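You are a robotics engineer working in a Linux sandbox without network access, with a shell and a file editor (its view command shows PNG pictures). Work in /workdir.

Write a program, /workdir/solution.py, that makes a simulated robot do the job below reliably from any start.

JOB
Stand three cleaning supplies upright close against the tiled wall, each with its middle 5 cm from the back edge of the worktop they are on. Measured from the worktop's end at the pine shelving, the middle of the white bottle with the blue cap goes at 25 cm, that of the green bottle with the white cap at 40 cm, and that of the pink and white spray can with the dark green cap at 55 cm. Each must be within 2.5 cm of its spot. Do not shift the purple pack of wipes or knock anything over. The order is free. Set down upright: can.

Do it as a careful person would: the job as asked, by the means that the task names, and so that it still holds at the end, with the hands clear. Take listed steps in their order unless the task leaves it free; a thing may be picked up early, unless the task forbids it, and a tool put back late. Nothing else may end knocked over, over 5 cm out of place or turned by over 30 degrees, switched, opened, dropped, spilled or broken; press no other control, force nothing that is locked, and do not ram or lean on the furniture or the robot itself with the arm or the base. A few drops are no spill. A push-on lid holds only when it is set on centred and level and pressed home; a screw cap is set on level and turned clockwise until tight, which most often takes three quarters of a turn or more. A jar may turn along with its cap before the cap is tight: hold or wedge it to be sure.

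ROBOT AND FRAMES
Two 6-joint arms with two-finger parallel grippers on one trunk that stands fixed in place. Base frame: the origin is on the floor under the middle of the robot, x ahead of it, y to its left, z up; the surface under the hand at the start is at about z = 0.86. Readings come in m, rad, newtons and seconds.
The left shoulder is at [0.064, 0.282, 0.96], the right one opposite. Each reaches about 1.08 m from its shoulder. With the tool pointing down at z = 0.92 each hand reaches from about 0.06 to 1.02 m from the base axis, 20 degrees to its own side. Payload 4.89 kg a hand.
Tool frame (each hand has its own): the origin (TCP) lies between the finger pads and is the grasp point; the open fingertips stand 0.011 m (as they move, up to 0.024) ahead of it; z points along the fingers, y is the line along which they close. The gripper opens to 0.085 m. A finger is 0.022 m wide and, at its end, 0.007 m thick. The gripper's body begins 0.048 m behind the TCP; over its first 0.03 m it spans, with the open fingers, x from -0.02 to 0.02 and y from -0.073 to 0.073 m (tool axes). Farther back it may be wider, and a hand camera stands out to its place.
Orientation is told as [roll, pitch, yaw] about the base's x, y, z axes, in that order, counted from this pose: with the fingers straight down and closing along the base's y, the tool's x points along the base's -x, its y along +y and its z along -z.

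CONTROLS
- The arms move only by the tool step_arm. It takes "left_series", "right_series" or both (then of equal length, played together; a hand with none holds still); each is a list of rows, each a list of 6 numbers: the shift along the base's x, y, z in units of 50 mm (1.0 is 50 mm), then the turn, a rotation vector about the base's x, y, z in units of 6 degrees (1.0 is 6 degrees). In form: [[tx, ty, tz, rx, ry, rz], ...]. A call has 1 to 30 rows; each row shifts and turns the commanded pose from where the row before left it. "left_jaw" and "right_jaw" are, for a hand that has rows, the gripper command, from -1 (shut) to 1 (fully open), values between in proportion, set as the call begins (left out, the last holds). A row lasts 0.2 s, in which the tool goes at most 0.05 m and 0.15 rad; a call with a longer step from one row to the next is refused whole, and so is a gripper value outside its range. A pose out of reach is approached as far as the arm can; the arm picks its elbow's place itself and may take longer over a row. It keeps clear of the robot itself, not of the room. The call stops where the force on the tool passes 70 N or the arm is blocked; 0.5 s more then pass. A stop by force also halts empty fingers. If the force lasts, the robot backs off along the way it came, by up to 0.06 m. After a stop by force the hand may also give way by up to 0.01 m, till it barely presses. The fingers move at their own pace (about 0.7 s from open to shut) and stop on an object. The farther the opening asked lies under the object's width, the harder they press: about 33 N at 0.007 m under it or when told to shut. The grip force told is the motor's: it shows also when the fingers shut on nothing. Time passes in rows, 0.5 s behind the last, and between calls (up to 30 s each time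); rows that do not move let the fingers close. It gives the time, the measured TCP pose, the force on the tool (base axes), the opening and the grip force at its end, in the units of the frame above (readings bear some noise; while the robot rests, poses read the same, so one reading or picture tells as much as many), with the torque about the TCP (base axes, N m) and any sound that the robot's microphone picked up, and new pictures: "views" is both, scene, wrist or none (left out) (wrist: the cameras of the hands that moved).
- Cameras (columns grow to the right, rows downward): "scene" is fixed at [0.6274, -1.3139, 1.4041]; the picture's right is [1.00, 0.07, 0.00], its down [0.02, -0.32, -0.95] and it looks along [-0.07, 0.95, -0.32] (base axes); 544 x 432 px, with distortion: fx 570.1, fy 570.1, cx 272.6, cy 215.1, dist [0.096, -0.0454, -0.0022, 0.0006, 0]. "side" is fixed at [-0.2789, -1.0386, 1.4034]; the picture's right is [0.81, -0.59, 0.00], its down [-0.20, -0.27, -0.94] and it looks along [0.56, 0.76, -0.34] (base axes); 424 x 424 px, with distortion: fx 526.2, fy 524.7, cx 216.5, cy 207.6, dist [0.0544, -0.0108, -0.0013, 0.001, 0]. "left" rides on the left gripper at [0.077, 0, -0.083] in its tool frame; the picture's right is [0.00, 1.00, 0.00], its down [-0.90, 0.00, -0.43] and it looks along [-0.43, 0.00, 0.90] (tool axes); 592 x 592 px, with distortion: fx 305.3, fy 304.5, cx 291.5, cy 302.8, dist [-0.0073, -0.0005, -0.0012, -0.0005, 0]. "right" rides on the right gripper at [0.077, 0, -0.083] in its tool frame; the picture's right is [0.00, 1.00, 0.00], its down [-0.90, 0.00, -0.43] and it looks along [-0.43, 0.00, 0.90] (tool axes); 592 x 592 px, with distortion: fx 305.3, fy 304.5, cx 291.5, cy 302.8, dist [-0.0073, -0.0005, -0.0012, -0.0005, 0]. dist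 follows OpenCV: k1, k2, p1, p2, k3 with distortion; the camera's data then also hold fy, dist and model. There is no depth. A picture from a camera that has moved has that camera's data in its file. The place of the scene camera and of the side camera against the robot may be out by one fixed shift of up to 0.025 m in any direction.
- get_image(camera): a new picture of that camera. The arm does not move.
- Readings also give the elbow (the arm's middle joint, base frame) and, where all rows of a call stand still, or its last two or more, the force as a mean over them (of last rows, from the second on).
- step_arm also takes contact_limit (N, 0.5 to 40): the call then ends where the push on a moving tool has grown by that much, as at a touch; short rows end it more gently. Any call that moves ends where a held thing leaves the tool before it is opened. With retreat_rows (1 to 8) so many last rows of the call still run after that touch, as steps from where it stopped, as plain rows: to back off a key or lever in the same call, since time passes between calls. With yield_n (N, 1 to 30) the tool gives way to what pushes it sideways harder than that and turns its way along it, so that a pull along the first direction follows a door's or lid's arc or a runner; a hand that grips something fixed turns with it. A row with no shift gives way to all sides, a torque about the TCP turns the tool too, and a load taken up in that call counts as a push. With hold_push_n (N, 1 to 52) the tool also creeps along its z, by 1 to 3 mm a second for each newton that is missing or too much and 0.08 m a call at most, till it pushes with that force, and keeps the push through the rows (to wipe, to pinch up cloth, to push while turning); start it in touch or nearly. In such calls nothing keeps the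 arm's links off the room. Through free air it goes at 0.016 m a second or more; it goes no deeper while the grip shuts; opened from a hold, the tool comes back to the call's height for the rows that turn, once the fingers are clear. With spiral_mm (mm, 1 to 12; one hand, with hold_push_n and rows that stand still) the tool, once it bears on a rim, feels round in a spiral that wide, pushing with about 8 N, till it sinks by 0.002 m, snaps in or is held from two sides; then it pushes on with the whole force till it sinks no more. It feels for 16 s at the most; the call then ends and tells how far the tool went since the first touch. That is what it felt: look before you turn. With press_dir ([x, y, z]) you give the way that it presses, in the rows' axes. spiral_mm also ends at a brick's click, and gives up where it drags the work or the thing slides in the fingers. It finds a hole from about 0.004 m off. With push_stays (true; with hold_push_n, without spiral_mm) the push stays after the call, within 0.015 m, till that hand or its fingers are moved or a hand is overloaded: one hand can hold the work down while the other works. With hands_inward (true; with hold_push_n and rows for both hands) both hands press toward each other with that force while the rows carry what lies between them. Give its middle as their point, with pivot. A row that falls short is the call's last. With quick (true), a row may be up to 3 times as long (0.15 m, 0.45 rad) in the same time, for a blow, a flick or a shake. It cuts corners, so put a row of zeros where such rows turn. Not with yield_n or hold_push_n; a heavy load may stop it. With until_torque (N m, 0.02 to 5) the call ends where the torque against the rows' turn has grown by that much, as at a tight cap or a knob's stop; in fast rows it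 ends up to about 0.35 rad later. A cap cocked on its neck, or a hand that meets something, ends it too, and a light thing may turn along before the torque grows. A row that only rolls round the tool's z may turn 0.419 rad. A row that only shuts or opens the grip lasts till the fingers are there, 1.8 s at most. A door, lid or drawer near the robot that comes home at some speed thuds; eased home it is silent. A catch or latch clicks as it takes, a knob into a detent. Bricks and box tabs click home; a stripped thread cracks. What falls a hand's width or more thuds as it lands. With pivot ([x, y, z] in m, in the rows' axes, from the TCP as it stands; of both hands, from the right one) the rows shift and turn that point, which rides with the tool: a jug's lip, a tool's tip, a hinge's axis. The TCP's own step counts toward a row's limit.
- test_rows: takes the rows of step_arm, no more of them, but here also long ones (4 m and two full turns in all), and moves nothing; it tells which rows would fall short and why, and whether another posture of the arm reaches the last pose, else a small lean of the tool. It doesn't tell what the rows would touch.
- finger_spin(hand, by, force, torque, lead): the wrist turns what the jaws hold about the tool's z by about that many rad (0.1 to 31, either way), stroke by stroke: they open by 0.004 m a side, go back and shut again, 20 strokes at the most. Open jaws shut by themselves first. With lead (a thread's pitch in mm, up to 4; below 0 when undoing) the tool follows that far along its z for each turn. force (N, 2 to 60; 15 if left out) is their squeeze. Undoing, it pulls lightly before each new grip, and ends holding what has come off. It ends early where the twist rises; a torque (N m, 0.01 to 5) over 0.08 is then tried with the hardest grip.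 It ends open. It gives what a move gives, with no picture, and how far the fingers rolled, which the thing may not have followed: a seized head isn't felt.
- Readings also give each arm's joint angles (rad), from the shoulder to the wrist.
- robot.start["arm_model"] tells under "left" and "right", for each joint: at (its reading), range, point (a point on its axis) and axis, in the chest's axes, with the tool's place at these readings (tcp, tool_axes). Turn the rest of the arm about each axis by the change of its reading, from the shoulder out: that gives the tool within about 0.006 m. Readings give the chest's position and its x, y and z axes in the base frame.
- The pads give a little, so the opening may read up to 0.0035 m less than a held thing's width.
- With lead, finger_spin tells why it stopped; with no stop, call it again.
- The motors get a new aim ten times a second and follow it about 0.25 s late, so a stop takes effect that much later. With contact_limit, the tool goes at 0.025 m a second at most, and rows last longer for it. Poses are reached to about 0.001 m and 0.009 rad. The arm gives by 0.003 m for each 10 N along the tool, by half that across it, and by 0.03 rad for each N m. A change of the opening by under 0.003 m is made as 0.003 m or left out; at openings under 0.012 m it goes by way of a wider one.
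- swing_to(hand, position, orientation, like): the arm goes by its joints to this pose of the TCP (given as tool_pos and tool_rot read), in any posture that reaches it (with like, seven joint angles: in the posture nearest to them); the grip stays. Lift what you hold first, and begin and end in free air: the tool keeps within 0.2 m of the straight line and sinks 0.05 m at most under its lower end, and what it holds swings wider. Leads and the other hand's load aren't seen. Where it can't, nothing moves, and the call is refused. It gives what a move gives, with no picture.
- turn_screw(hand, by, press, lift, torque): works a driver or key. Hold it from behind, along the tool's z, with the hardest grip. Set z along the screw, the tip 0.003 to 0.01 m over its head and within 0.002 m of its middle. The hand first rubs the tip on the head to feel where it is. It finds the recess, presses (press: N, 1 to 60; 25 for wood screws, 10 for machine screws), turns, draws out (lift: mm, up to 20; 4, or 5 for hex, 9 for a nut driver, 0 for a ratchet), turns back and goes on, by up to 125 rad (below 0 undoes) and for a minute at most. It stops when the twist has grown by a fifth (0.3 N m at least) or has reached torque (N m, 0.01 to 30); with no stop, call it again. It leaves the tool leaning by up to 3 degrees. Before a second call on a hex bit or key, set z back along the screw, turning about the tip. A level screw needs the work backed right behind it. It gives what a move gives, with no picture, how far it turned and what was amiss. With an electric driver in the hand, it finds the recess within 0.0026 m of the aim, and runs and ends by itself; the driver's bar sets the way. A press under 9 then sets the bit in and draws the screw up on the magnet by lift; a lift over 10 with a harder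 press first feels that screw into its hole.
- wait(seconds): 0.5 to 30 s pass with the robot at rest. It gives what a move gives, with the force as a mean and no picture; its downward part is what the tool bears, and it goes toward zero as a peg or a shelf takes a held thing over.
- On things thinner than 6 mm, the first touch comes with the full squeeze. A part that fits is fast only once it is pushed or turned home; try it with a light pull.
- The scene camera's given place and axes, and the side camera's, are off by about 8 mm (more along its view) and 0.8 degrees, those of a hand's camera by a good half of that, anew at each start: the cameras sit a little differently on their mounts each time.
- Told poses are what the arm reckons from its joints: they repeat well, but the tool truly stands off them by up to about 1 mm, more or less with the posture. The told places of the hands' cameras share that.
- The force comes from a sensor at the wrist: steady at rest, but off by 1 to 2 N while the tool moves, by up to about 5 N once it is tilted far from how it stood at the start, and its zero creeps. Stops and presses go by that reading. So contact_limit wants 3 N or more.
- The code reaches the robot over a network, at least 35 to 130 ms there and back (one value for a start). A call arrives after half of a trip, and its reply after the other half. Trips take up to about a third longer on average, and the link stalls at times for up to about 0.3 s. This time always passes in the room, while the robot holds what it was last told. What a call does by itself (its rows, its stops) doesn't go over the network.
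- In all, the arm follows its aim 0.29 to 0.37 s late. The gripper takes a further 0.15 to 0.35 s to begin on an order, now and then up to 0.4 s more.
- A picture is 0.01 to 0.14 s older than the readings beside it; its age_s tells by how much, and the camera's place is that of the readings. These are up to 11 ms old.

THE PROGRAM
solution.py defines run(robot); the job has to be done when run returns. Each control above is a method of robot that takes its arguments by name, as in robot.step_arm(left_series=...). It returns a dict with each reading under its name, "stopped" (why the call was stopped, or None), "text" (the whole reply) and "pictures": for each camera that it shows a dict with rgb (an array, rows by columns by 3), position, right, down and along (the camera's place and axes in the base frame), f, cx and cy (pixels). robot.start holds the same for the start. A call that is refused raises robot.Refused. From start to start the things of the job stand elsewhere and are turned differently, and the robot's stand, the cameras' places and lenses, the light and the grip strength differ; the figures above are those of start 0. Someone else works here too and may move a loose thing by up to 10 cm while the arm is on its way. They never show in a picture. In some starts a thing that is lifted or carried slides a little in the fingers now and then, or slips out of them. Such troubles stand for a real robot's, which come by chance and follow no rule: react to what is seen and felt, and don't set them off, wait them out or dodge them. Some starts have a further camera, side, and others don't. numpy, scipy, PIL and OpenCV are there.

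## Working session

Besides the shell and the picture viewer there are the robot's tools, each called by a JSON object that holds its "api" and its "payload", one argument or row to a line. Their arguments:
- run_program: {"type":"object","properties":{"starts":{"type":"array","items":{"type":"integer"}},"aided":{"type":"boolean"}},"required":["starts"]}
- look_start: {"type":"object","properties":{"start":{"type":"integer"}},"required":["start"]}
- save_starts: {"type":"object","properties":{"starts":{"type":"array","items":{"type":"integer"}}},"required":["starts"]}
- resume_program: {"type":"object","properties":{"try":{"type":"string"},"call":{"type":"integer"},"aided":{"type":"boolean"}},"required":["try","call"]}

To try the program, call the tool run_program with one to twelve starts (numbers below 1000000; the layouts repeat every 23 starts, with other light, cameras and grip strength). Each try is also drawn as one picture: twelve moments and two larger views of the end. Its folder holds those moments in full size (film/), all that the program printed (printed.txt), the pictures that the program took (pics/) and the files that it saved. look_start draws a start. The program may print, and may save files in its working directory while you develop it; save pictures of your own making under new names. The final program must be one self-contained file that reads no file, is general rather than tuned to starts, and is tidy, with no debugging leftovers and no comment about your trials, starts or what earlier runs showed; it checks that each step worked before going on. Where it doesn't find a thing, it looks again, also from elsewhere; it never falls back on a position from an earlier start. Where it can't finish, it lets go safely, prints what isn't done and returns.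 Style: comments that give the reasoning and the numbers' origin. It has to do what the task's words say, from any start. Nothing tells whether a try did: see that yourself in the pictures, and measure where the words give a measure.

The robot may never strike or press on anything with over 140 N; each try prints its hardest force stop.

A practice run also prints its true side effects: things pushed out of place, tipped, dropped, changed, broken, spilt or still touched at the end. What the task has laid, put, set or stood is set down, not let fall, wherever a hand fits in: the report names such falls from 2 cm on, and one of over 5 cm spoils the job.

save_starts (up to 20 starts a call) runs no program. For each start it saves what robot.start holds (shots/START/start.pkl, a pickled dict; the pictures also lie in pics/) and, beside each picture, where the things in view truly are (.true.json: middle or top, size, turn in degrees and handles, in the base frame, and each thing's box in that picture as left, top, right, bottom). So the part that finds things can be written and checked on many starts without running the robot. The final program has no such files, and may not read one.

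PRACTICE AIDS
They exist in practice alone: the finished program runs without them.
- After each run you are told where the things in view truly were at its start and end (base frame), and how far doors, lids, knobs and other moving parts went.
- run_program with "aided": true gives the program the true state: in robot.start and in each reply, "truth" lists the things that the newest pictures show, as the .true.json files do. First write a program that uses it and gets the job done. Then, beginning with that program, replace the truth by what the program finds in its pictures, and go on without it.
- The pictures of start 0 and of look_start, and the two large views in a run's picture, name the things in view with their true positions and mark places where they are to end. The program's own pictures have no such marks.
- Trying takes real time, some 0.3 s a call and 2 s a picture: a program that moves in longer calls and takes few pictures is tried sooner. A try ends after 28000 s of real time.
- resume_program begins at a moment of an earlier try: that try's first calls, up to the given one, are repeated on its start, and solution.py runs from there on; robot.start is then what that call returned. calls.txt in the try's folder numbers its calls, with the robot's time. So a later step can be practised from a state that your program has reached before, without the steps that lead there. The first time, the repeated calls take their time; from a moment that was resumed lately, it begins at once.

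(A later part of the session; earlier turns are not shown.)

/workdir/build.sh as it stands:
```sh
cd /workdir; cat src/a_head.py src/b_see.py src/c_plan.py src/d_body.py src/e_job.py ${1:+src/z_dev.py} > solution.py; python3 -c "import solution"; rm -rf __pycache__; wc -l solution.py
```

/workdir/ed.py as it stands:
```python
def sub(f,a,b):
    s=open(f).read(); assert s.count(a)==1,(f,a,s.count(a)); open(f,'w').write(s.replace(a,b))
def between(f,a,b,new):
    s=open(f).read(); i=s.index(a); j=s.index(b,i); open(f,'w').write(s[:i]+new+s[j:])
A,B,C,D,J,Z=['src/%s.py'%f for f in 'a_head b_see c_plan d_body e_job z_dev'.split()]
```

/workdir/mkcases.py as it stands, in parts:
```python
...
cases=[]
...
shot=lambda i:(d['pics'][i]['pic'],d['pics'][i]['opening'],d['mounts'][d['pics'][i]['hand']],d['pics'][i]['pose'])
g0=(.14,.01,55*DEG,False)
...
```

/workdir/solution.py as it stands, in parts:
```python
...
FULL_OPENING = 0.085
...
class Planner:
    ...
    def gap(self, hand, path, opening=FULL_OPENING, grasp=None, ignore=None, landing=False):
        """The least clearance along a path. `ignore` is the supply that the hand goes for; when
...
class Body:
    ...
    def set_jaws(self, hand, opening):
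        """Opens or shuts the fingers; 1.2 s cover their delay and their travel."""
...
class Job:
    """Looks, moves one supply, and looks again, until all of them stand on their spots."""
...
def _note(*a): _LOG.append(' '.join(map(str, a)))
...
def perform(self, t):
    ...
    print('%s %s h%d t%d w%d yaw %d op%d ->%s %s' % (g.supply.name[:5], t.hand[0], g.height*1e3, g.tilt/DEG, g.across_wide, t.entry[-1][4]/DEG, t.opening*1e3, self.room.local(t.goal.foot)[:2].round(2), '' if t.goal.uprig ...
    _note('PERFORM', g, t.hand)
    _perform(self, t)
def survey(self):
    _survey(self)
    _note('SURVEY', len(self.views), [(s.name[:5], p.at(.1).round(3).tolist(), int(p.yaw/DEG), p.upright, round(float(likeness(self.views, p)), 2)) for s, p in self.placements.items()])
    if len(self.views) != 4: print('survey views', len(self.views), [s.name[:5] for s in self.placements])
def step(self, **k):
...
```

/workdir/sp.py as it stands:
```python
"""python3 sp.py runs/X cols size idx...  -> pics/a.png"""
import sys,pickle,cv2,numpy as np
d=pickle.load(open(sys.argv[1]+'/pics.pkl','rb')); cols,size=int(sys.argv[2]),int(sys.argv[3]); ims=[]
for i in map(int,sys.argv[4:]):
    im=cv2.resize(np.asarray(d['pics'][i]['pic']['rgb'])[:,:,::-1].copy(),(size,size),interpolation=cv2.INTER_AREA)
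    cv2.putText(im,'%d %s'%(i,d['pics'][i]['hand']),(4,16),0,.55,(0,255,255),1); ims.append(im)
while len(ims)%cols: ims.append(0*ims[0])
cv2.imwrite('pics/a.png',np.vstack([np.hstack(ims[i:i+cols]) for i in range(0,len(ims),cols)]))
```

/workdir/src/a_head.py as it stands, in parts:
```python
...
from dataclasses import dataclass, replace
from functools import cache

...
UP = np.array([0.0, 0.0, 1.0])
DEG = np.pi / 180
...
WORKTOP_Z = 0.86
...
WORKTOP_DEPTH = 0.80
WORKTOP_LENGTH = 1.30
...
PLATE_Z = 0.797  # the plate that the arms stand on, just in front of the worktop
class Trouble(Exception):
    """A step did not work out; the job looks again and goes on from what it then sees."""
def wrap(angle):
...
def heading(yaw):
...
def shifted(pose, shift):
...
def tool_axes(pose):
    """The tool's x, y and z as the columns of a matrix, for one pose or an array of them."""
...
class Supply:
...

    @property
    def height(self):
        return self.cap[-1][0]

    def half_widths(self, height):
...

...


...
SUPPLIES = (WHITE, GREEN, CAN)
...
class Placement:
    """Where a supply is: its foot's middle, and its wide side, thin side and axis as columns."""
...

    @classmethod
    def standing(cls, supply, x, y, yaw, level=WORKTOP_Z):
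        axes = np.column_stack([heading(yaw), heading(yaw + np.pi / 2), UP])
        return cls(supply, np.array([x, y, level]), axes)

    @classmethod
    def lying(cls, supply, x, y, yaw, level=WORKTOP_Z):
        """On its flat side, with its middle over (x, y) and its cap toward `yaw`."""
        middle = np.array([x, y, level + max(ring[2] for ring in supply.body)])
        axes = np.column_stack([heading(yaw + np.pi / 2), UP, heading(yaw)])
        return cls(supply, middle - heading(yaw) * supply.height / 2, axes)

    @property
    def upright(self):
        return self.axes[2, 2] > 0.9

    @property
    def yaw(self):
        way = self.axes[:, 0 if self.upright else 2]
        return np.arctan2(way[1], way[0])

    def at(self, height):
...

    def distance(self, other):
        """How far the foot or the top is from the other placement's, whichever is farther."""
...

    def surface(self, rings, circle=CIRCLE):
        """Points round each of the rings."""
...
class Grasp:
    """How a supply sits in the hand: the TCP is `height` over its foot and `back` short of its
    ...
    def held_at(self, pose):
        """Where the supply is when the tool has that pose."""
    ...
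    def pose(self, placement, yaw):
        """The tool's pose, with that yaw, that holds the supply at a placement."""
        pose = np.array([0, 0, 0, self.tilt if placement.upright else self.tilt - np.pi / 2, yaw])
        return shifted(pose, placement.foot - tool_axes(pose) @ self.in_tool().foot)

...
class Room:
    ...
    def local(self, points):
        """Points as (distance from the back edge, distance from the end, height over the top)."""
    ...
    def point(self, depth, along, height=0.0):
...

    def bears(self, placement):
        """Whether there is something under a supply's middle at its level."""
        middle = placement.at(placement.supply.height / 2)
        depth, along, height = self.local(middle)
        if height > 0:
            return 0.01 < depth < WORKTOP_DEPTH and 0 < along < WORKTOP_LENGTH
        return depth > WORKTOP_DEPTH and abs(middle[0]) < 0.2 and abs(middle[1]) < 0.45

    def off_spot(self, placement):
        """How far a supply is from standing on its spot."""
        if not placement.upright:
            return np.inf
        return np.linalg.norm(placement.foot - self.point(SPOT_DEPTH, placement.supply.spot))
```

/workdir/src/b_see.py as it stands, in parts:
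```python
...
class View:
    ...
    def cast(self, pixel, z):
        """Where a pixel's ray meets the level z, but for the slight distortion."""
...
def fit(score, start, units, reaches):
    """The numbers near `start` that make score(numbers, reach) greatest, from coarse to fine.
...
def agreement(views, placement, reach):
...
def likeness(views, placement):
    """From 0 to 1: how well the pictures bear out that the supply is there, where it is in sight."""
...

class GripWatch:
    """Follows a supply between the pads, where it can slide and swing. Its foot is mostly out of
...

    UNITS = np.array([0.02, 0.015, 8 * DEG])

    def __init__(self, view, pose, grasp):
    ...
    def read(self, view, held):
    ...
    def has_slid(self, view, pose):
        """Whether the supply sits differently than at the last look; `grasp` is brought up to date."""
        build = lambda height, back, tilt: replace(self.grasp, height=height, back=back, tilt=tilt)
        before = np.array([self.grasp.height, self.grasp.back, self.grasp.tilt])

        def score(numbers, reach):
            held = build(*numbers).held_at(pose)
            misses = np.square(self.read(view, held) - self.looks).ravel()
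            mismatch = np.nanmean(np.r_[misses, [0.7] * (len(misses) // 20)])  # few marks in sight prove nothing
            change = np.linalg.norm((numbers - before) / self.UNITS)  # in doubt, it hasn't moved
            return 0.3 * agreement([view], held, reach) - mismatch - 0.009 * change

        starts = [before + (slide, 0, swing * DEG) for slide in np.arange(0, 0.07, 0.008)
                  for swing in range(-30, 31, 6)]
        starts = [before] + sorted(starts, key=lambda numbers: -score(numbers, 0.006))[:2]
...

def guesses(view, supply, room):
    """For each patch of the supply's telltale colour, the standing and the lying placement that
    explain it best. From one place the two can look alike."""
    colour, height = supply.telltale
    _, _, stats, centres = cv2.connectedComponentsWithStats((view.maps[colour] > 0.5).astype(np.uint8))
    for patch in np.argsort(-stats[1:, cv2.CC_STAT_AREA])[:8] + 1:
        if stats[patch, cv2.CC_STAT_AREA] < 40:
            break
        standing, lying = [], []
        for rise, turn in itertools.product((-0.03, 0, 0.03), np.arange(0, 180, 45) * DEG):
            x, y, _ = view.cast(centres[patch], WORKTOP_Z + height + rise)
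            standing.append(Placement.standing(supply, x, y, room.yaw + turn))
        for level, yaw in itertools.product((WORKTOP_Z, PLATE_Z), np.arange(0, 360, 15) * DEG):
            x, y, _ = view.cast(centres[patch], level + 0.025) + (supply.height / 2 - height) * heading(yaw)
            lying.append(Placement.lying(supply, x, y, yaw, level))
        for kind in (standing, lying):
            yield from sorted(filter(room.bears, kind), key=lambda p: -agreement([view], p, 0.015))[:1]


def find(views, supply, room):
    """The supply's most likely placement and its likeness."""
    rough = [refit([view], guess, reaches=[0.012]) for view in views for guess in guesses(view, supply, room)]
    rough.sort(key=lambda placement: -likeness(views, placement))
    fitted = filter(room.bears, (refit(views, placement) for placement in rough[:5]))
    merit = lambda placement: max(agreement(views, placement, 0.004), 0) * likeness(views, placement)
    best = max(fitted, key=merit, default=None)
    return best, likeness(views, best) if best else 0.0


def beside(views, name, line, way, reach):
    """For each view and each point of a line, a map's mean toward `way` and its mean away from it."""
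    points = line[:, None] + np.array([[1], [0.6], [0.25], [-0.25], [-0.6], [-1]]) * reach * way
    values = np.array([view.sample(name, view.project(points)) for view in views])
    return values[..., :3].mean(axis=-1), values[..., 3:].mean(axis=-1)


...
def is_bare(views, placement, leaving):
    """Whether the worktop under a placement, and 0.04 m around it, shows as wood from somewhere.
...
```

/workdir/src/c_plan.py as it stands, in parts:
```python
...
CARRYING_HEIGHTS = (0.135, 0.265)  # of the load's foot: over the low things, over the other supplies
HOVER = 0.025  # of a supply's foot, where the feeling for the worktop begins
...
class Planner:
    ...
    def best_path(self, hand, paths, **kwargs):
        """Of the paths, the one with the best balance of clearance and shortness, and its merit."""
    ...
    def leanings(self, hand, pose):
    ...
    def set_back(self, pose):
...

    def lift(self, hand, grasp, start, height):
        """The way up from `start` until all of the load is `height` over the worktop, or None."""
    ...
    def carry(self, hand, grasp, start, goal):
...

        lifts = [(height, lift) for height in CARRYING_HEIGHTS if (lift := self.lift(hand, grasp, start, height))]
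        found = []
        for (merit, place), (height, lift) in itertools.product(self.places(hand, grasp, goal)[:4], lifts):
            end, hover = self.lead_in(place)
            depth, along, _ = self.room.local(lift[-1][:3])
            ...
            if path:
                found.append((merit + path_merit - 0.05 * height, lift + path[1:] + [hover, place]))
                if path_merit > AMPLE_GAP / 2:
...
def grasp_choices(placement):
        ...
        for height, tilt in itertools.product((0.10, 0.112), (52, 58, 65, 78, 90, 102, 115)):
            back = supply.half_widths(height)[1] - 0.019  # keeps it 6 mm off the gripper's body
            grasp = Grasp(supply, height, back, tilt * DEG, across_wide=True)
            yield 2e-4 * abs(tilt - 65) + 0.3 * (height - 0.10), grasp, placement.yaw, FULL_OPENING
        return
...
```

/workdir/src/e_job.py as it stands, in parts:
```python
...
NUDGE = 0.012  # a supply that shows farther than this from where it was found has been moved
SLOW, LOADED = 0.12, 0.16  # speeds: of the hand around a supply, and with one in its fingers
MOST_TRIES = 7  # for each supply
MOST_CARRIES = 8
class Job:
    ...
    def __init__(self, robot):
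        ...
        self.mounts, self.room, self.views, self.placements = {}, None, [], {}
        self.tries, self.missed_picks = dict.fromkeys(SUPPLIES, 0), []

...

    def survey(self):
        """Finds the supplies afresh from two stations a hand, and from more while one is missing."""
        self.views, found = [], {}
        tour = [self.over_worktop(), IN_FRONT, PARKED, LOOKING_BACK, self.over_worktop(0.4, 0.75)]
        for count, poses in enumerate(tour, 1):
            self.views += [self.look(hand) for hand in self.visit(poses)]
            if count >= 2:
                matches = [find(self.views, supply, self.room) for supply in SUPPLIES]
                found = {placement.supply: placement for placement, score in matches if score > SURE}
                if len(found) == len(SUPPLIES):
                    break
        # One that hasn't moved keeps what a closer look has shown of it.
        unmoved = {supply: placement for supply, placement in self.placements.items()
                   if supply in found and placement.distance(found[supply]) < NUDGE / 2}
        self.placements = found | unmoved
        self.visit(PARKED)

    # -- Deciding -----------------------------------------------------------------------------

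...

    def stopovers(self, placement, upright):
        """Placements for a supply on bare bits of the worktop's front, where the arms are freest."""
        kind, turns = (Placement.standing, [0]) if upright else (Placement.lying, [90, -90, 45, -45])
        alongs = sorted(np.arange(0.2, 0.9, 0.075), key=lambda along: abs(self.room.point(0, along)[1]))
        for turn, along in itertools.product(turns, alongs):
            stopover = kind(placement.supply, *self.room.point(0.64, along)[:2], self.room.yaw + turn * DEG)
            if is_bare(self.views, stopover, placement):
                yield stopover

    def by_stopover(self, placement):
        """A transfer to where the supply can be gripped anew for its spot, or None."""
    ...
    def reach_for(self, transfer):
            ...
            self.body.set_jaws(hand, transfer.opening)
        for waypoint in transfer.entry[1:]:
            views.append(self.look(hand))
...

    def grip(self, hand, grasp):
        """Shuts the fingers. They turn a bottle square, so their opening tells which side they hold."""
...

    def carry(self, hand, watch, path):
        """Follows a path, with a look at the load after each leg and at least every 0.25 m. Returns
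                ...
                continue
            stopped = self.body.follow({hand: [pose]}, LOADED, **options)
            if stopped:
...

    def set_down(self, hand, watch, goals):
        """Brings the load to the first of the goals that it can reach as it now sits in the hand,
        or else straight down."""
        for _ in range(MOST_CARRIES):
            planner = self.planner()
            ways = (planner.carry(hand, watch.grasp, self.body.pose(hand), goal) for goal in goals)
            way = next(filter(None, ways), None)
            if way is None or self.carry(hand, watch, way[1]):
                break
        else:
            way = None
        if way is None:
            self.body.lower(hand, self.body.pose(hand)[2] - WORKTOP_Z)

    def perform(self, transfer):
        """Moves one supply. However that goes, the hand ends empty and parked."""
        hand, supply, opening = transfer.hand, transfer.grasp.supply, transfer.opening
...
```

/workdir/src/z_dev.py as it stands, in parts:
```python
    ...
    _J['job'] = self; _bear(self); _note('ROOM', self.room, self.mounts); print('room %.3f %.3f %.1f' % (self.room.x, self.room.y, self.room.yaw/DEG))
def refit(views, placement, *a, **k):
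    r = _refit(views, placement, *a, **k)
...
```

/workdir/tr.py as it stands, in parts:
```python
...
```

```bash
cd /workdir && cp -r src src_v13 && cat mkcases.py twatch.py tlie.py tplan.py; ls -la /tmp/cases.pkl /tmp/fit.pkl
```

```text
import sys,pickle
exec(''.join(open('src/%s.py'%f).read() for f in 'a_head b_see'.split()))
from ds import logs,true_placement
cases=[]
for name,d in logs('runs/00[678]_start*/log.pkl'):
    M={}
    for h in ('left','right'):
        ls=[l for l in d['log'][:4] if l['hand']==h]
        M[h]=find_mount([View.of(l['pic'],.085) for l in ls],[(l['pose'][:3],tool_axes(l['pose'])) for l in ls])
    for i,l in enumerate(d['log']):
        if l['tag'] not in('around','lifted','carried','hover','touch','offset'): continue
        u=[s for s in SUPPLIES if s.name==l['supply']][0]
        tp=true_placement(globals(),u,l['truth']); ps=l['pose']
        if tp is None: continue
        g=(ps[2]-tp.foot[2],(tp.foot-ps[:3])@heading(ps[4]),ps[3],False); shot=(l['pic'],l['opening'],M[l['hand']],ps)
        if l['tag']=='around': ref=(shot,g); continue
        cases.append(('%s %d'%(name[4:],i),l['tag'],SUPPLIES.index(u),ref,ref[1],shot,g))
d=pickle.load(open('runs/011_start55/pics.pkl','rb'))
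shot=lambda i:(d['pics'][i]['pic'],d['pics'][i]['opening'],d['mounts'][d['pics'][i]['hand']],d['pics'][i]['pose'])
g0=(.14,.01,55*DEG,False)
cases.append(('s55 84','big',0,(shot(74),g0),(.156,.017,56*DEG,False),shot(84),(.212,.02,56*DEG,False)))
cases.append(('s55 84','big',0,(shot(74),g0),g0,shot(84),(.212,.02,56*DEG,False)))
pickle.dump(cases,open('/tmp/cases.pkl','wb')); print(len(cases))
import sys,time,pickle
src=''.join(open('src/%s.py'%f).read() for f in 'a_head b_see'.split())
for a in sys.argv[2:]:
    x,y=a.split('=>'); assert x in src,x; src=src.replace(x,y)
exec(src); np.set_printoptions(linewidth=200,suppress=True)
E={}; t0=time.time(); V=lambda s:View.of(s[0],s[1]).remounted(*s[2])
for name,tag,k,(rs,rg),g0,sh,g in pickle.load(open('/tmp/cases.pkl','rb')):
    if sys.argv[1]!='all' and tag not in sys.argv[1]: continue
    u=SUPPLIES[k]; w=GripWatch(V(rs),rs[3],Grasp(u,*rg)); w.grasp=Grasp(u,*g0); g=Grasp(u,*g); ps=sh[3]
    s=w.has_slid(V(sh),ps); f=w.grasp
    e=[(f.height-g.height)*1e3,(f.held_at(ps).foot-g.held_at(ps).foot)@heading(ps[4])*1e3,(f.tilt-g.tilt)/DEG]
    E.setdefault((tag if tag in('offset','big') else 'held',u.name[:5]),[]).append(e+[s])
    if abs(e[0])>9 or abs(e[2])>6 or abs(e[1])>14: print(name,tag,u.name[:5],np.round(e),'true',round((g.height-rg[0])*1e3),round((g.tilt-rg[2])/DEG))
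for k in sorted(E): e=abs(np.array(E[k])); print('  ',k,len(e),'mean',e.mean(0).round(1),'max',e.max(0).round(1))
print('%.0fs'%(time.time()-t0))
"""offline: can a supply that lies at a random place be brought to its spot?  tlie.py first last"""
import sys,time
src=''.join(open('src/%s.py'%f).read() for f in 'a_head b_see c_plan d_body e_job'.split())
src=src.replace("        return min(AMPLE_GAP, *gaps)","        self.last=np.round(gaps,3)\n        return min(AMPLE_GAP, *gaps)").replace("            return min(room.min(), -0.001)","            self.last=('reach',room.min().round(3),room.argmin(),len(room),np.abs(np.diff(angles, axis=0)).max(initial=0).round(2))\n            return min(room.min(), -0.001)")
exec(src)
np.set_printoptions(linewidth=200,suppress=True,legacy='1.25')
from tr import *; from ds import true_placement
class R: pass
def case(k):
    rng=np.random.default_rng(abs(k)); s=int(rng.integers(23))
    if k==-1: s=0
    if k==-9: s=9
    T=truth(s); w=T['kitchen unit worktop']['top']; r=R(); r.start=start(s)
    j=Job(r); j.room=Room(w[0]+.4,w[1]+.65,0); j.placements={u:true_placement(globals(),u,T) for u in SUPPLIES}
    j.body.poses=lambda:dict(PARKED); j.wipes=np.array(T['pack of floor wipes']['centre'])
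    if k==-9: return j,GREEN,s
    if k==-1:
        j.placements[GREEN]=j.spot(GREEN); j.placements[WHITE]=Placement.lying(WHITE,.787,-.045,-121*DEG); return j,WHITE,s
    u=SUPPLIES[rng.integers(3)]
    for v in SUPPLIES:
        if rng.random()<.5 or not j.placements[v].upright: j.placements[v]=j.spot(v)
    while True:
        p=Placement.lying(u,*j.room.point(rng.uniform(.06,.75),rng.uniform(.12,.72))[:2],rng.uniform(-np.pi,np.pi)); sp=p.spheres(); loc=with_radii(j.room.local(sp[:,:3]),sp[:,3])
        if min(sphere_gap(sp,j.placements[v].spheres()) for v in SUPPLIES if v is not u)>0 and min(box_gap(loc,*b) for b in Planner.SOLIDS)>0: break
    j.placements[u]=p; return j,u,s
def stub(j):
    def bare(views,placement,leaving):
        sp=placement.spheres()*[1,1,0,1]+[0,0,0,.04]; loc=j.room.local(sp[:,:3])
        return (loc[:,0]+sp[:,3]).max()<.8 and (loc[:,1]-sp[:,3]).min()>0 and sphere_gap(sp,np.r_[j.wipes[:2],0,.1])>0 and all(sphere_gap(p.spheres()*[1,1,0,1],sp)>0 for p in j.placements.values() if p.supply is not leaving.supply)
    globals()['is_bare']=bare
if __name__=='__main__':
  ks=range(int(sys.argv[1]),int(sys.argv[2])) if sys.argv[1]!='k' else map(int,sys.argv[2:])
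  for k in ks:
    j,u,s=case(k); stub(j); p=j.placements[u]; t0=time.time(); out=[]
    head='%d L%d bk%.2f %s d%.2f a%.2f y%d others %s:'%(k,s,j.room.x,u.name[:5],*j.room.local(p.at(.11))[:2],p.yaw/DEG,[v.name[0] for v in SUPPLIES if j.room.off_spot(j.placements[v])<.02])
    for n in range(6):
        t=j.next_transfer()
        if not t: break
        g=t.grasp; j.placements[g.supply]=t.goal
        out.append('%s%s(h%d t%d)%s'%(g.supply.name[0],t.hand[0].upper(),g.height*1e3,g.tilt/DEG,'' if j.room.off_spot(t.goal)<.02 else '>stop' if t.goal.upright else '>lie%d'%(t.goal.yaw/DEG)))
        if j.room.off_spot(j.placements[u])<.02: break
    print('ok  ' if j.room.off_spot(j.placements[u])<.02 else 'FAIL',head,*out,'%.0fs'%(time.time()-t0),flush=True)
import sys,time
exec(open('src/a_head.py').read()+open('src/c_plan.py').read())
from tr import *; from ds import true_placement
exec(open("src/e_job.py").read().split("class Job")[0]); PARK=PARKED
for s in map(int,sys.argv[1:]):
    T=truth(s); st=start(s); w=T['kitchen unit worktop']['top']; room=Room(w[0]+.4,w[1]+.65,0)
    pl={u:true_placement(globals(),u,T) for u in SUPPLIES}
    arms={h:Arm(st,h) for h in HANDS}
    todo=list(SUPPLIES)
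    while todo:
        P=Planner(arms,room,PARK,pl); t0=time.time()
        r=[(P.transfer(pl[u],Placement.standing(u,*room.point(.054,u.spot)[:2],0)),u) for u in todo]; ok=[x for x in r if x[0]]
        if not ok: print(s,'FAIL',[u.name for u in todo]); break
        t,u=max(ok,key=lambda x:x[0].merit); dt=time.time()-t0; pick=t.entry[-1]
        m,path=P.carry(t.hand,t.grasp,pick,t.goal); place=path[-1]; lift=path[:3]; path=path[2:-2]
        out=P.way_out(t.hand,place,u)
        print(s,u.name[:5],t.hand[0],'h%d t%d w%d yaw %d op%d e%s pl %d n%d lift %.2f m %.3f gaps %.3f %.3f out %s %.3f %.0fs'%(t.grasp.height*1e3,t.grasp.tilt/DEG,t.grasp.across_wide,pick[4]/DEG,t.opening*1e3,'UB'[int(abs(t.entry[0][:2]-pick[:2]).max()>.01)],place[4]/DEG,len(path),lift[-1][2]-lift[0][2],t.merit,P.gap(t.hand,t.entry,t.opening,ignore=u,landing=True),P.gap(t.hand,path,t.grasp.width,t.grasp,u),'UB'[int(abs(out[1][-1][:2]-place[:2]).max()>.01)],out[0],dt),*[x[1].name[:5] for x in r if not x[0]])
        pl[u]=t.goal; todo.remove(u)
-rw-r--r-- 1 agent agent 180956885 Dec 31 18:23 /tmp/cases.pkl
-rw-r--r-- 1 agent agent 233552049 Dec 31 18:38 /tmp/fit.pkl
```

```bash
cd /workdir && cat >> mkcases.py <<'E'
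def add(run,ref,g0,items,k=0):
    global d
    d=pickle.load(open('runs/%s/pics.pkl'%run,'rb'))
    for i,before,true in items:
        f=lambda g:(g[0],g[1],g[2]*DEG,g0[3])
        cases.append(('%s %d'%(run[4:],i),'big',k,(shot(ref),f(g0)),f(before),shot(i),f(true)))
add('013_start92',24,(.14,.01,55,False),[(27,(.19,.011,56),(.2,.01,55)),(28,(.19,.011,56),(.2,.01,55)),(30,(.14,.01,55),(.2,.01,55)),(33,(.2,.01,55),(.2,.01,55))])
add('013_start114',37,(.172,.007,27,False),[(38,(.172,.007,27),(.194,.007,27)),(40,(.172,.007,27),(.197,.007,27))])
add('013_start105',34,(.145,.004,47,True),[(35,(.145,.004,47),(.171,.004,47)),(37,(.195,.006,47),(.215,.006,47)),(39,(.145,.004,47),(.215,.006,47))])
pickle.dump(cases,open('/tmp/cases.pkl','wb')); print(len(cases))
E
python3 mkcases.py; python3 twatch.py big; python3 sp.py runs/013_start114 4 400 37 38 39 42
```

```text
141
150
s55 84 big white [ 0. 22. -0.] true 72 1
s55 84 big white [-17.  10.  -6.] true 72 1
start92 27 big white [  1.  70. -13.] true 60 0
start92 28 big white [  0.  70. -15.] true 60 0
start92 30 big white [  9. 114. -22.] true 60 0
start92 33 big white [ -1.  66. -14.] true 60 0
start114 38 big white [ 2. 25. -6.] true 22 0
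start114 40 big white [-6. 24. -9.] true 25 0
   ('big', 'white') 11 mean [ 3.4 37.2  8.   1. ] max [ 16.6 113.5  22.4   1. ]
3s
```

View /workdir/pics/a.png

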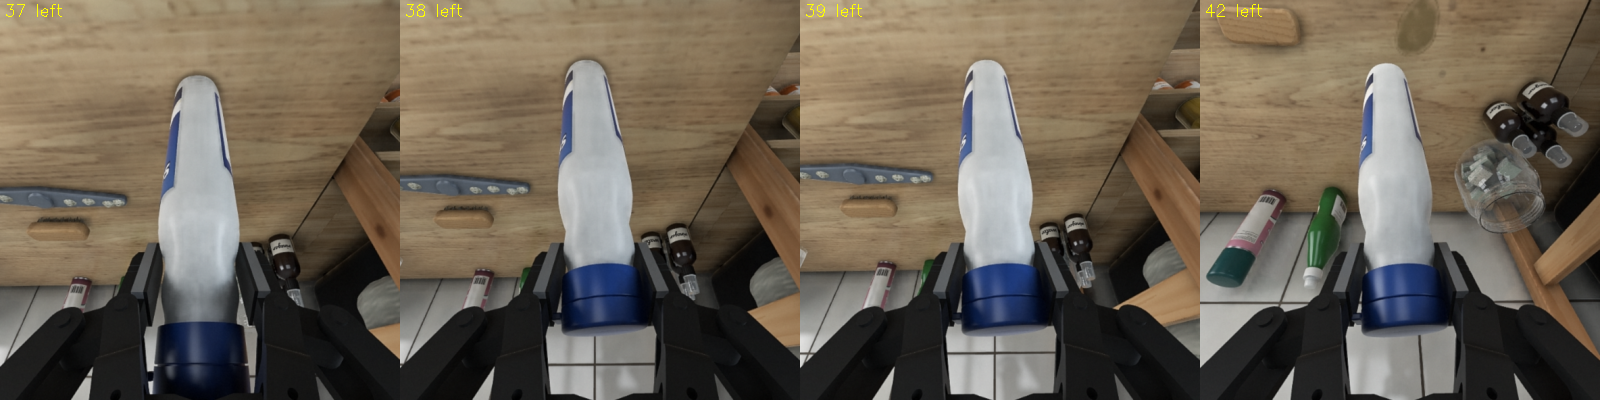

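```bash
cd /workdir && python3 - <<'E'
from ed import *
between(B,"        build = lambda height, back, tilt: replace(self.grasp","        starts = [before + (slide",'''        build = lambda height, back, tilt: replace(self.grasp, height=height, back=back, tilt=tilt)
        before = np.array([self.grasp.height, self.grasp.back, self.grasp.tilt])
        # In doubt it hasn't moved. One that hangs upright may slide, but its weight keeps it so.
        doubts = 0.009 / self.UNITS * ((1, 3, 5) if self.grasp.held_at(pose).upright else 1)

        def score(numbers, reach):
            held = build(*numbers).held_at(pose)
            misses = np.square(self.read(view, held) - self.looks).ravel()
            mismatch = np.nanmean(np.r_[misses, [0.7] * (len(misses) // 20)])  # few marks in sight prove nothing
            return 0.3 * agreement([view], held, reach) - mismatch - np.linalg.norm((numbers - before) * doubts)

''')
E
for k in "(1, 3, 5)" "(1, 2, 3)" ; do (python3 twatch.py all "(1, 3, 5)=>$k" > /tmp/w_$(echo $k|tr -dc 0-9).txt &) ; done; sleep 75; tail -n 40 /tmp/w_135.txt /tmp/w_123.txt
```

```text
==> /tmp/w_135.txt <==
start14 34 offset white [-7.  3. -6.] true 21 8
s55 84 big white [ 0. 21. -0.] true 72 1
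s55 84 big white [-17.  10.  -6.] true 72 1
start92 27 big white [ -0.  70. -15.] true 60 0
start92 28 big white [  1.  68. -13.] true 60 0
start92 30 big white [-60.  -0.   0.] true 60 0
start92 33 big white [ -1.  65. -13.] true 60 0
start114 38 big white [ 5. 23. -4.] true 22 0
start114 40 big white [ 4. 14. -1.] true 25 0
   ('big', 'white') 11 mean [ 8.2 25.3  4.9  0.9] max [60.  70.1 14.9  1. ]
   ('held', 'green') 36 mean [0.6 0.6 0.2 0. ] max [1.3 1.5 0.5 0. ]
   ('held', 'spray') 34 mean [0.6 0.3 0.2 0. ] max [1.2 0.9 0.5 0. ]
   ('held', 'white') 28 mean [0.6 0.5 0.1 0. ] max [1.3 1.4 0.4 0. ]
   ('offset', 'green') 14 mean [1.6 0.8 0.4 0.9] max [8.  1.6 0.9 1. ]
   ('offset', 'spray') 13 mean [1.5 1.3 0.9 1. ] max [2.9 4.3 2.6 1. ]
   ('offset', 'white') 14 mean [3.1 0.8 1.2 0.9] max [7.6 3.1 6.2 1. ]
36s

==> /tmp/w_123.txt <==
start14 34 offset white [-7.  3. -6.] true 21 8
s55 84 big white [ 0. 22. -0.] true 72 1
s55 84 big white [-17.   5.  -1.] true 72 1
start92 27 big white [  0.  70. -15.] true 60 0
start92 28 big white [  0.  69. -14.] true 60 0
start92 30 big white [  1.  70. -13.] true 60 0
start92 33 big white [ -1.  65. -14.] true 60 0
start114 38 big white [ 5. 25. -5.] true 22 0
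start114 40 big white [-3. 21. -6.] true 25 0
   ('big', 'white') 11 mean [ 2.5 32.4  6.5  1. ] max [17.1 70.5 15.2  1. ]
   ('held', 'green') 36 mean [0.6 0.6 0.2 0. ] max [1.3 1.5 0.5 0. ]
   ('held', 'spray') 34 mean [0.6 0.3 0.2 0. ] max [1.2 0.9 0.5 0. ]
   ('held', 'white') 28 mean [0.6 0.5 0.1 0. ] max [1.3 1.4 0.4 0. ]
   ('offset', 'green') 14 mean [1.6 0.8 0.3 0.9] max [8.  1.7 0.7 1. ]
   ('offset', 'spray') 13 mean [1.4 1.3 0.8 1. ] max [3.1 4.3 2.4 1. ]
   ('offset', 'white') 14 mean [3.4 0.7 1.  0.9] max [7.9 2.8 6.  1. ]
37s
```

```bash
cd /workdir && python3 - <<'E'
from ed import *
sub(A,'''    def distance(self, other):''','''    def turned(self, turn, pivot):
        """The placement turned about a point by a rotation vector."""
        matrix = Rotation.from_rotvec(turn).as_matrix()
        return Placement(self.supply, pivot + matrix @ (self.foot - pivot), matrix @ self.axes)

    def distance(self, other):''')
sub(B,"    UNITS = np.array([0.02, 0.015, 8 * DEG])\n","    UNITS = np.array([0.02, 0.015, 8 * DEG, 5 * DEG, 15 * DEG])  # height, back, tilt, sideways lean, spin\n")
between(B,"        build = lambda height, back, tilt: replace(self.grasp","def guesses",'''        build = lambda height, back, tilt: replace(self.grasp, height=height, back=back, tilt=tilt)
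        before = np.array([self.grasp.height, self.grasp.back, self.grasp.tilt, 0, 0])
        # In doubt it hasn't moved. One that hangs upright may slide, but its weight keeps it so.
        doubts = 0.009 / self.UNITS * ((1, 2, 3, 1, 1) if self.grasp.held_at(pose).upright else 1)

        def score(numbers, reach):
            held = build(*numbers[:3]).held_at(pose)
            across = np.cross(tool_axes(pose)[:, 1], held.axes[:, 2])
            held = held.turned(numbers[3] * across + numbers[4] * held.axes[:, 2], pose[:3])
            misses = np.square(self.read(view, held) - self.looks).ravel()
            mismatch = np.nanmean(np.r_[misses, [0.7] * (len(misses) // 20)])  # few marks in sight prove nothing
            return 0.3 * agreement([view], held, reach) - mismatch - np.linalg.norm((numbers - before) * doubts)

        starts = [before + (slide, 0, swing * DEG, lean * DEG, 0) for slide in np.arange(0, 0.07, 0.008)
                  for swing in range(-24, 25, 8) for lean in (-4, 0, 4)]
        starts = [before] + sorted(starts, key=lambda numbers: -score(numbers, 0.006))[:2]
        fitted = [fit(score, start, self.UNITS, (0.005, 0.002)) for start in starts]
        after = max(fitted, key=lambda numbers: score(numbers, 0.003))[:3]
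        slid = (abs(after - before[:3]) > (0.007, 0.007, 4 * DEG)).any()  # more than the fit's scatter
        if slid:
            self.grasp = build(*after)
        return slid


''')
E
for k in "(1, 2, 3, 1, 1)" "(1, 2, 3, .5, .5)" ; do (python3 twatch.py all "(1, 2, 3, 1, 1)=>$k" > /tmp/w_$(echo $k|tr -dc 0-9).txt &) ; done; sleep 100; tail -n 40 /tmp/w_12311.txt /tmp/w_12355.txt
```

```text
==> /tmp/w_12311.txt <==
start92 27 big white [-2. 40. -8.] true 60 0
start92 28 big white [-2. 35. -7.] true 60 0
start92 30 big white [-48.  -9.  -0.] true 60 0
start92 33 big white [-3. 15. -1.] true 60 0
   ('big', 'white') 11 mean [ 6.  10.4  2.   1. ] max [48.3 40.1  7.6  1. ]
   ('held', 'green') 36 mean [0.6 0.6 0.2 0. ] max [1.3 1.5 0.5 0. ]
   ('held', 'spray') 34 mean [0.6 0.3 0.2 0. ] max [1.2 0.9 0.5 0. ]
   ('held', 'white') 28 mean [0.6 0.5 0.1 0. ] max [1.3 1.4 0.4 0. ]
   ('offset', 'green') 14 mean [1.6 0.8 0.4 0.9] max [8.  1.5 0.8 1. ]
   ('offset', 'spray') 13 mean [1.5 1.3 0.8 1. ] max [2.9 4.8 2.1 1. ]
   ('offset', 'white') 14 mean [2.4 1.1 1.  0.9] max [7.6 4.1 4.3 1. ]
62s

==> /tmp/w_12355.txt <==
start92 27 big white [  1. -24.   6.] true 60 0
start92 28 big white [  0. -25.   7.] true 60 0
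start92 30 big white [-2. 35. -7.] true 60 0
start92 33 big white [-2. 22. -3.] true 60 0
   ('big', 'white') 11 mean [ 1.6 11.8  2.6  1. ] max [ 3.6 35.   7.   1. ]
   ('held', 'green') 36 mean [0.6 0.6 0.2 0. ] max [1.3 1.5 0.5 0. ]
   ('held', 'spray') 34 mean [0.6 0.3 0.2 0. ] max [1.2 0.9 0.5 0. ]
   ('held', 'white') 28 mean [0.6 0.5 0.1 0. ] max [1.3 1.4 0.4 0. ]
   ('offset', 'green') 14 mean [1.6 0.8 0.4 0.9] max [8.  1.5 0.8 1. ]
   ('offset', 'spray') 13 mean [1.5 1.3 0.8 1. ] max [2.9 4.5 1.7 1. ]
   ('offset', 'white') 14 mean [2.4 1.2 0.9 0.9] max [7.6 4.3 4.3 1. ]
62s
```

```bash
cd /workdir && python3 - <<'E'
from ed import *
sub(B,"((1, 2, 3, 1, 1) if self.grasp.held_at(pose).upright else 1)","((1, 2, 3, 0.5, 0.5) if self.grasp.held_at(pose).upright else 1)")
between(A,"    @classmethod\n    def lying","    @property\n    def yaw",'''    @classmethod
    def lying(cls, supply, x, y, yaw, level=WORKTOP_Z, on_edge=False):
        """On its flat side or its narrow edge, with its middle over (x, y) and its cap toward `yaw`."""
        middle = np.array([x, y, level + max(ring[1 if on_edge else 2] for ring in supply.body)])
        across = heading(yaw + np.pi / 2)
        axes = np.column_stack([*((UP, -across) if on_edge else (across, UP)), heading(yaw)])
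        return cls(supply, middle - heading(yaw) * supply.height / 2, axes)

    @property
    def upright(self):
        return self.axes[2, 2] > 0.9

    @property
    def on_edge(self):
        return abs(self.axes[2, 0]) > 0.5

    @property
    def middle(self):
        return self.at(self.supply.height / 2)

''')
sub(A,"        pose = np.array([0, 0, 0, self.tilt if placement.upright else self.tilt - np.pi / 2, yaw])\n",
"        axis = placement.axes[:, 2]\n        pose = np.array([0, 0, 0, self.tilt - np.arctan2(axis @ heading(yaw), axis[2]), yaw])\n")
between(A,"    def bears(self","    def off_spot",'''    def bears(self, placement):
        """Whether there is something under a supply's middle at its level."""
        depth, along, height = self.local(placement.middle)
        if height > 0:
            return 0.01 < depth < WORKTOP_DEPTH and 0 < along < WORKTOP_LENGTH
        return depth > WORKTOP_DEPTH and (abs(placement.middle[:2]) < (0.2, 0.45)).all()

    def drop(self, placement):
        """How far a supply's lowest point is over the worktop, or over the plate in front of it."""
        level = WORKTOP_Z if self.local(placement.middle)[0] < WORKTOP_DEPTH else PLATE_Z
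        return placement.surface(placement.supply.body + placement.supply.cap)[:, 2].min() - level

''')
between(B,"def refit(views","class GripWatch",'''def refit(views, placement, freedoms=3, reaches=(0.012, 0.005, 0.002)):
    """The placement, moved to where the pictures show it by the first `freedoms` of: x, y and yaw,
    and, for a supply that has fallen across something, its height and its slope."""
    def build(x, y, turn=0, rise=0, slope=0):
        turned = placement.turned(turn * UP + slope * heading(placement.yaw - np.pi / 2), placement.middle)
        return replace(turned, foot=turned.foot + (x, y, rise))

    units = [0.01, 0.01, (30 if placement.upright else 8) * DEG, 0.01, 8 * DEG]
    units = units[:2 if placement.upright and placement.supply.is_round else freedoms]
    return build(*fit(lambda numbers, reach: agreement(views, build(*numbers), reach),
                      np.zeros(len(units)), units, reaches))


''')
between(B,"def guesses","def beside",'''def guesses(view, supply, room):
    """For each patch of the supply's telltale colour, the placement that explains it best: standing,
    lying flat and lying on edge. From one place these can look alike."""
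    colour, height = supply.telltale
    _, _, stats, centres = cv2.connectedComponentsWithStats((view.maps[colour] > 0.5).astype(np.uint8))
    for patch in np.argsort(-stats[1:, cv2.CC_STAT_AREA])[:8] + 1:
        if stats[patch, cv2.CC_STAT_AREA] < 40:
            break
        standing, flat, on_edge = [], [], []
        for rise, turn in itertools.product((-0.03, 0, 0.03), np.arange(0, 180, 45) * DEG):
            x, y, _ = view.cast(centres[patch], WORKTOP_Z + height + rise)
            standing.append(Placement.standing(supply, x, y, room.yaw + turn))
        for level, yaw in itertools.product((WORKTOP_Z, PLATE_Z), np.arange(0, 360, 15) * DEG):
            x, y, _ = view.cast(centres[patch], level + 0.03) + (supply.height / 2 - height) * heading(yaw)
            flat.append(Placement.lying(supply, x, y, yaw, level))
            on_edge.append(Placement.lying(supply, x, y, yaw, level, on_edge=True))
        for kind in (standing, flat) if supply.is_round else (standing, flat, on_edge):
            yield from sorted(filter(room.bears, kind), key=lambda p: -agreement([view], p, 0.015))[:1]


def find(views, supply, room):
    """The supply's most likely placement and its likeness."""
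    rough = [refit([view], guess, reaches=[0.012]) for view in views for guess in guesses(view, supply, room)]
    rough.sort(key=lambda placement: -likeness(views, placement))
    fitted = [refit(views, placement) for placement in rough[:6]]
    for lying in [placement for placement in fitted if not placement.upright]:
        propped = refit(views, lying, freedoms=5)
        if propped.middle[2] > lying.middle[2] + 0.007:  # less is within the fit's scatter
            fitted.append(propped)
    merit = lambda placement: max(agreement(views, placement, 0.004), 0) * likeness(views, placement)
    best = max(filter(room.bears, fitted), key=merit, default=None)
    return best, likeness(views, best) if best else 0.0


''')
between(C,"    def lift(self","    def carry(self",'''    def lift(self, hand, grasp, start, ends, height):
        """The way up from `start` to over one of `ends`, till all of the load is `height` high, or None."""
        paths = []
        for end in ends:
            rise = max(height - self.room.local(grasp.held_at(end).surface(grasp.supply.body))[:, 2].min(), 0)
            paths.append([start, shifted(start, min(HOVER, rise) * UP), shifted(end, rise * UP)])
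        return self.best_path(hand, paths, opening=grasp.width, grasp=grasp, ignore=grasp.supply, landing=True)[0]

    def lifts(self, hand, grasp, start, goal):
        """The workable ways up, as (cost, height, path), best first. A supply that lies is best turned
        upright at once: so it can slide three times as far before it is lost."""
        up = self.set_back(start)
        kinds = [(0, self.leanings(hand, up))]
        if goal.upright and not grasp.held_at(start).upright:
            kinds = [(0, [np.r_[up[:3], grasp.tilt, up[4]]]), (0.006, self.leanings(hand, up))]
        return [(cost + 0.05 * height, height, path) for cost, ends in kinds for height in CARRYING_HEIGHTS
                if (path := self.lift(hand, grasp, start, ends, height))]

''')
sub(C,'''        lifts = [(height, lift) for height in CARRYING_HEIGHTS if (lift := self.lift(hand, grasp, start, height))]
        found = []
        for (merit, place), (height, lift) in itertools.product(self.places(hand, grasp, goal)[:4], lifts):
''','''        found, lifts = [], self.lifts(hand, grasp, start, goal)
        for (merit, place), (cost, height, lift) in itertools.product(self.places(hand, grasp, goal)[:4], lifts):
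''')
sub(C,"merit + path_merit - 0.05 * height,","merit + path_merit - cost,")
sub(C,'''            back = supply.half_widths(height)[1] - 0.019  # keeps it 6 mm off the gripper's body
            grasp = Grasp(supply, height, back, tilt * DEG, across_wide=True)
''','''            # Its upper side, 19 mm behind the TCP, stays 6 mm off the gripper's body.
            back = supply.half_widths(height)[0 if placement.on_edge else 1] - 0.019
            grasp = Grasp(supply, height, back, tilt * DEG, across_wide=not placement.on_edge)
''')
# job
sub(J,"SLOW, LOADED = 0.12, 0.16  # speeds: of the hand around a supply, and with one in its fingers\nMOST_TRIES = 7",
"SLOW = 0.12  # around and with a supply: half the speed at which one that comes down would tip over\nMOST_TRIES = 10")
sub(J,"{hand: [pose]}, LOADED,","{hand: [pose]}, SLOW,")
sub(J,"        self.tries, self.missed_picks = dict.fromkeys(SUPPLIES, 0), []","        self.tries, self.missed_picks, self.close_views = dict.fromkeys(SUPPLIES, 0), [], []")
between(J,"    def survey(self)","    # -- Deciding",'''    def survey(self):
        """Finds the supplies afresh from two stations a hand, and from more while one is missing.
        Close looks that have set an earlier finding right count too."""
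        self.views = self.close_views[-2:]
        tour = [self.over_worktop(), IN_FRONT, PARKED, LOOKING_BACK, self.over_worktop(0.4, 0.75)]
        for count, poses in enumerate(tour, 1):
            self.views += [self.look(hand) for hand in self.visit(poses)]
            if count >= 2:
                matches = [find(self.views, supply, self.room) for supply in SUPPLIES]
                self.placements = {placement.supply: placement for placement, score in matches if score > SURE}
                if len(self.placements) == len(SUPPLIES):
                    break
        self.visit(PARKED)

''')
between(J,"    def stopovers(self","    def by_stopover",'''    def stopovers(self, placement, upright):
        """Placements for a supply on bare bits of the worktop's front, where the arms are freest."""
        kind = Placement.standing if upright else partial(Placement.lying, on_edge=placement.on_edge)
        alongs = sorted(np.arange(0.2, 0.9, 0.075), key=lambda along: abs(self.room.point(0, along)[1]))
        for turn, along in itertools.product([0] if upright else [90, -90, 45, -45], alongs):
            stopover = kind(placement.supply, *self.room.point(0.64, along)[:2], self.room.yaw + turn * DEG)
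            if is_bare(self.views, stopover, placement):
                yield stopover

''')
sub(A,"from functools import cache","from functools import cache, partial")
between(J,"        for waypoint in transfer.entry[1:]:","    def grip(self",'''        # Wide open across a bottle's thin side, the fingers have the room to turn it square.
        most_turn = (16 if found.upright and transfer.opening - transfer.grasp.width > 0.03 else 8) * DEG
        for waypoint in transfer.entry[1:]:
            views.append(view := self.look(hand))
            now = refit([view], found, freedoms=2)
            seen = self.placements[supply] = refit(views, self.placements[supply], reaches=(0.005, 0.002))
            moved = found.distance(now) > NUDGE or likeness([view], now) < SURE / 2
            if moved or abs(wrap(seen.yaw - found.yaw)) > most_turn:
                self.close_views.append(view)
                raise Trouble("it is not where it was" if moved else "it is turned otherwise than it seemed")
            self.close_views = []
            aim = shifted(waypoint, seen.at(height) - found.at(height))
            self.body.move(hand, [aim], SLOW, contact_limit=6)

''')
between(J,"    def set_down(self","    def perform",'''    def set_down(self, hand, watch, goals):
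        """Brings the load to the first of the goals that it can reach as it now sits in the hand. If it
        reaches none, or has slid down onto the worktop, it is put down where it is, for a new grip."""
        for _ in range(MOST_CARRIES):
            planner = self.planner()
            ways = (planner.carry(hand, watch.grasp, self.body.pose(hand), goal) for goal in goals)
            way = next(filter(None, ways), None)
            if way and self.carry(hand, watch, way[1]):
                return
            held = watch.grasp.held_at(self.body.pose(hand))
            steady = not 7 * DEG < np.arccos(np.clip(held.axes[2, 2], -1, 1)) < 70 * DEG  # it stands or lies
            if way is None or steady and self.room.drop(held) < HOVER / 2:
                break
        self.body.lower(hand, max(self.room.drop(held), 0) + 0.015)

''')
E
sh build.sh dev; (python3 tlie.py 0 30 > /tmp/l0.txt &); python3 tlie.py 30 60 > /tmp/l1.txt; sleep 20; cat /tmp/l0.txt /tmp/l1.txt | grep -c ^ok;  cat /tmp/l0.txt /tmp/l1.txt | grep -v ^ok
```

```text
1360 solution.py
56
FAIL 4 L16 bk1.04 spray d0.18 a0.64 y15 others []: gL(h120 t55) wL(h145 t47) 4s
FAIL 7 L21 bk0.99 green d0.26 a0.64 y-178 others ['s']: wR(h140 t55) 1s
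FAIL 8 L16 bk1.04 white d0.31 a0.18 y-7 others ['g']: sR(h135 t56) 1s
FAIL 28 L15 bk0.99 spray d0.10 a0.32 y135 others []: wR(h140 t55) gL(h125 t47) 4s
```

```bash
cd /workdir && cat > src/y_drop.py <<'E'

# ---- practice only: lets each supply fall once on its way, to exercise the recovery ----
_set_down, _dropped = Job.set_down, set()
def set_down(self, hand, watch, goals):
    u = watch.grasp.supply
    if u in _dropped or not watch.grasp.held_at(self.body.pose(hand)).upright:
        return _set_down(self, hand, watch, goals)
    rng = np.random.default_rng(int(abs(self.room.x * 1e7)) + SUPPLIES.index(u))
    for _ in range(30):
        d, a = rng.uniform(.14, .62), rng.uniform(.24, .6)
        way = self.planner().carry(hand, watch.grasp, self.body.pose(hand), Placement.standing(u, *self.room.point(d, a)[:2], 0))
        if way:
            end = way[1][-3] + [0, 0, 0, rng.choice([-1, 1]) * rng.uniform(8, 22) * DEG, 0]
            if self.planner().gap(hand, [way[1][-3], end], watch.grasp.width, watch.grasp, u, landing=True) > 0: break
    else:
        return _set_down(self, hand, watch, goals)
    _dropped.add(u); print('  DROP d%.2f a%.2f' % (d, a))
    self.body.move(hand, [*way[1][1:-2], end])
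    self.body.set_jaws(hand, FULL_OPENING)
Job.set_down = set_down
E
python3 - <<'E'
from ed import *
sub(Z,"int(p.yaw/DEG), p.upright, round(","int(p.yaw/DEG), p.upright, 'E'*int(p.on_edge), int(np.arcsin(min(p.axes[2,2],1))/DEG), round(")
sub(Z,"    if len(self.views) != 4: print(","    if len(self.views) > 6: print(")
sub(Z,"    _note('PERFORM', g, t.hand)","    p = self.placements[g.supply]\n    if not p.upright: print('  lies', self.room.local(p.middle).round(3), int(p.yaw/DEG), 'E'*int(p.on_edge), int(np.arcsin(p.axes[2,2])/DEG))\n    _note('PERFORM', g, t.hand)")
E
sh build.sh dev; cat src/y_drop.py >> solution.py; python3 -c "import solution"; rm -rf __pycache__
```

```text
1362 solution.py
```

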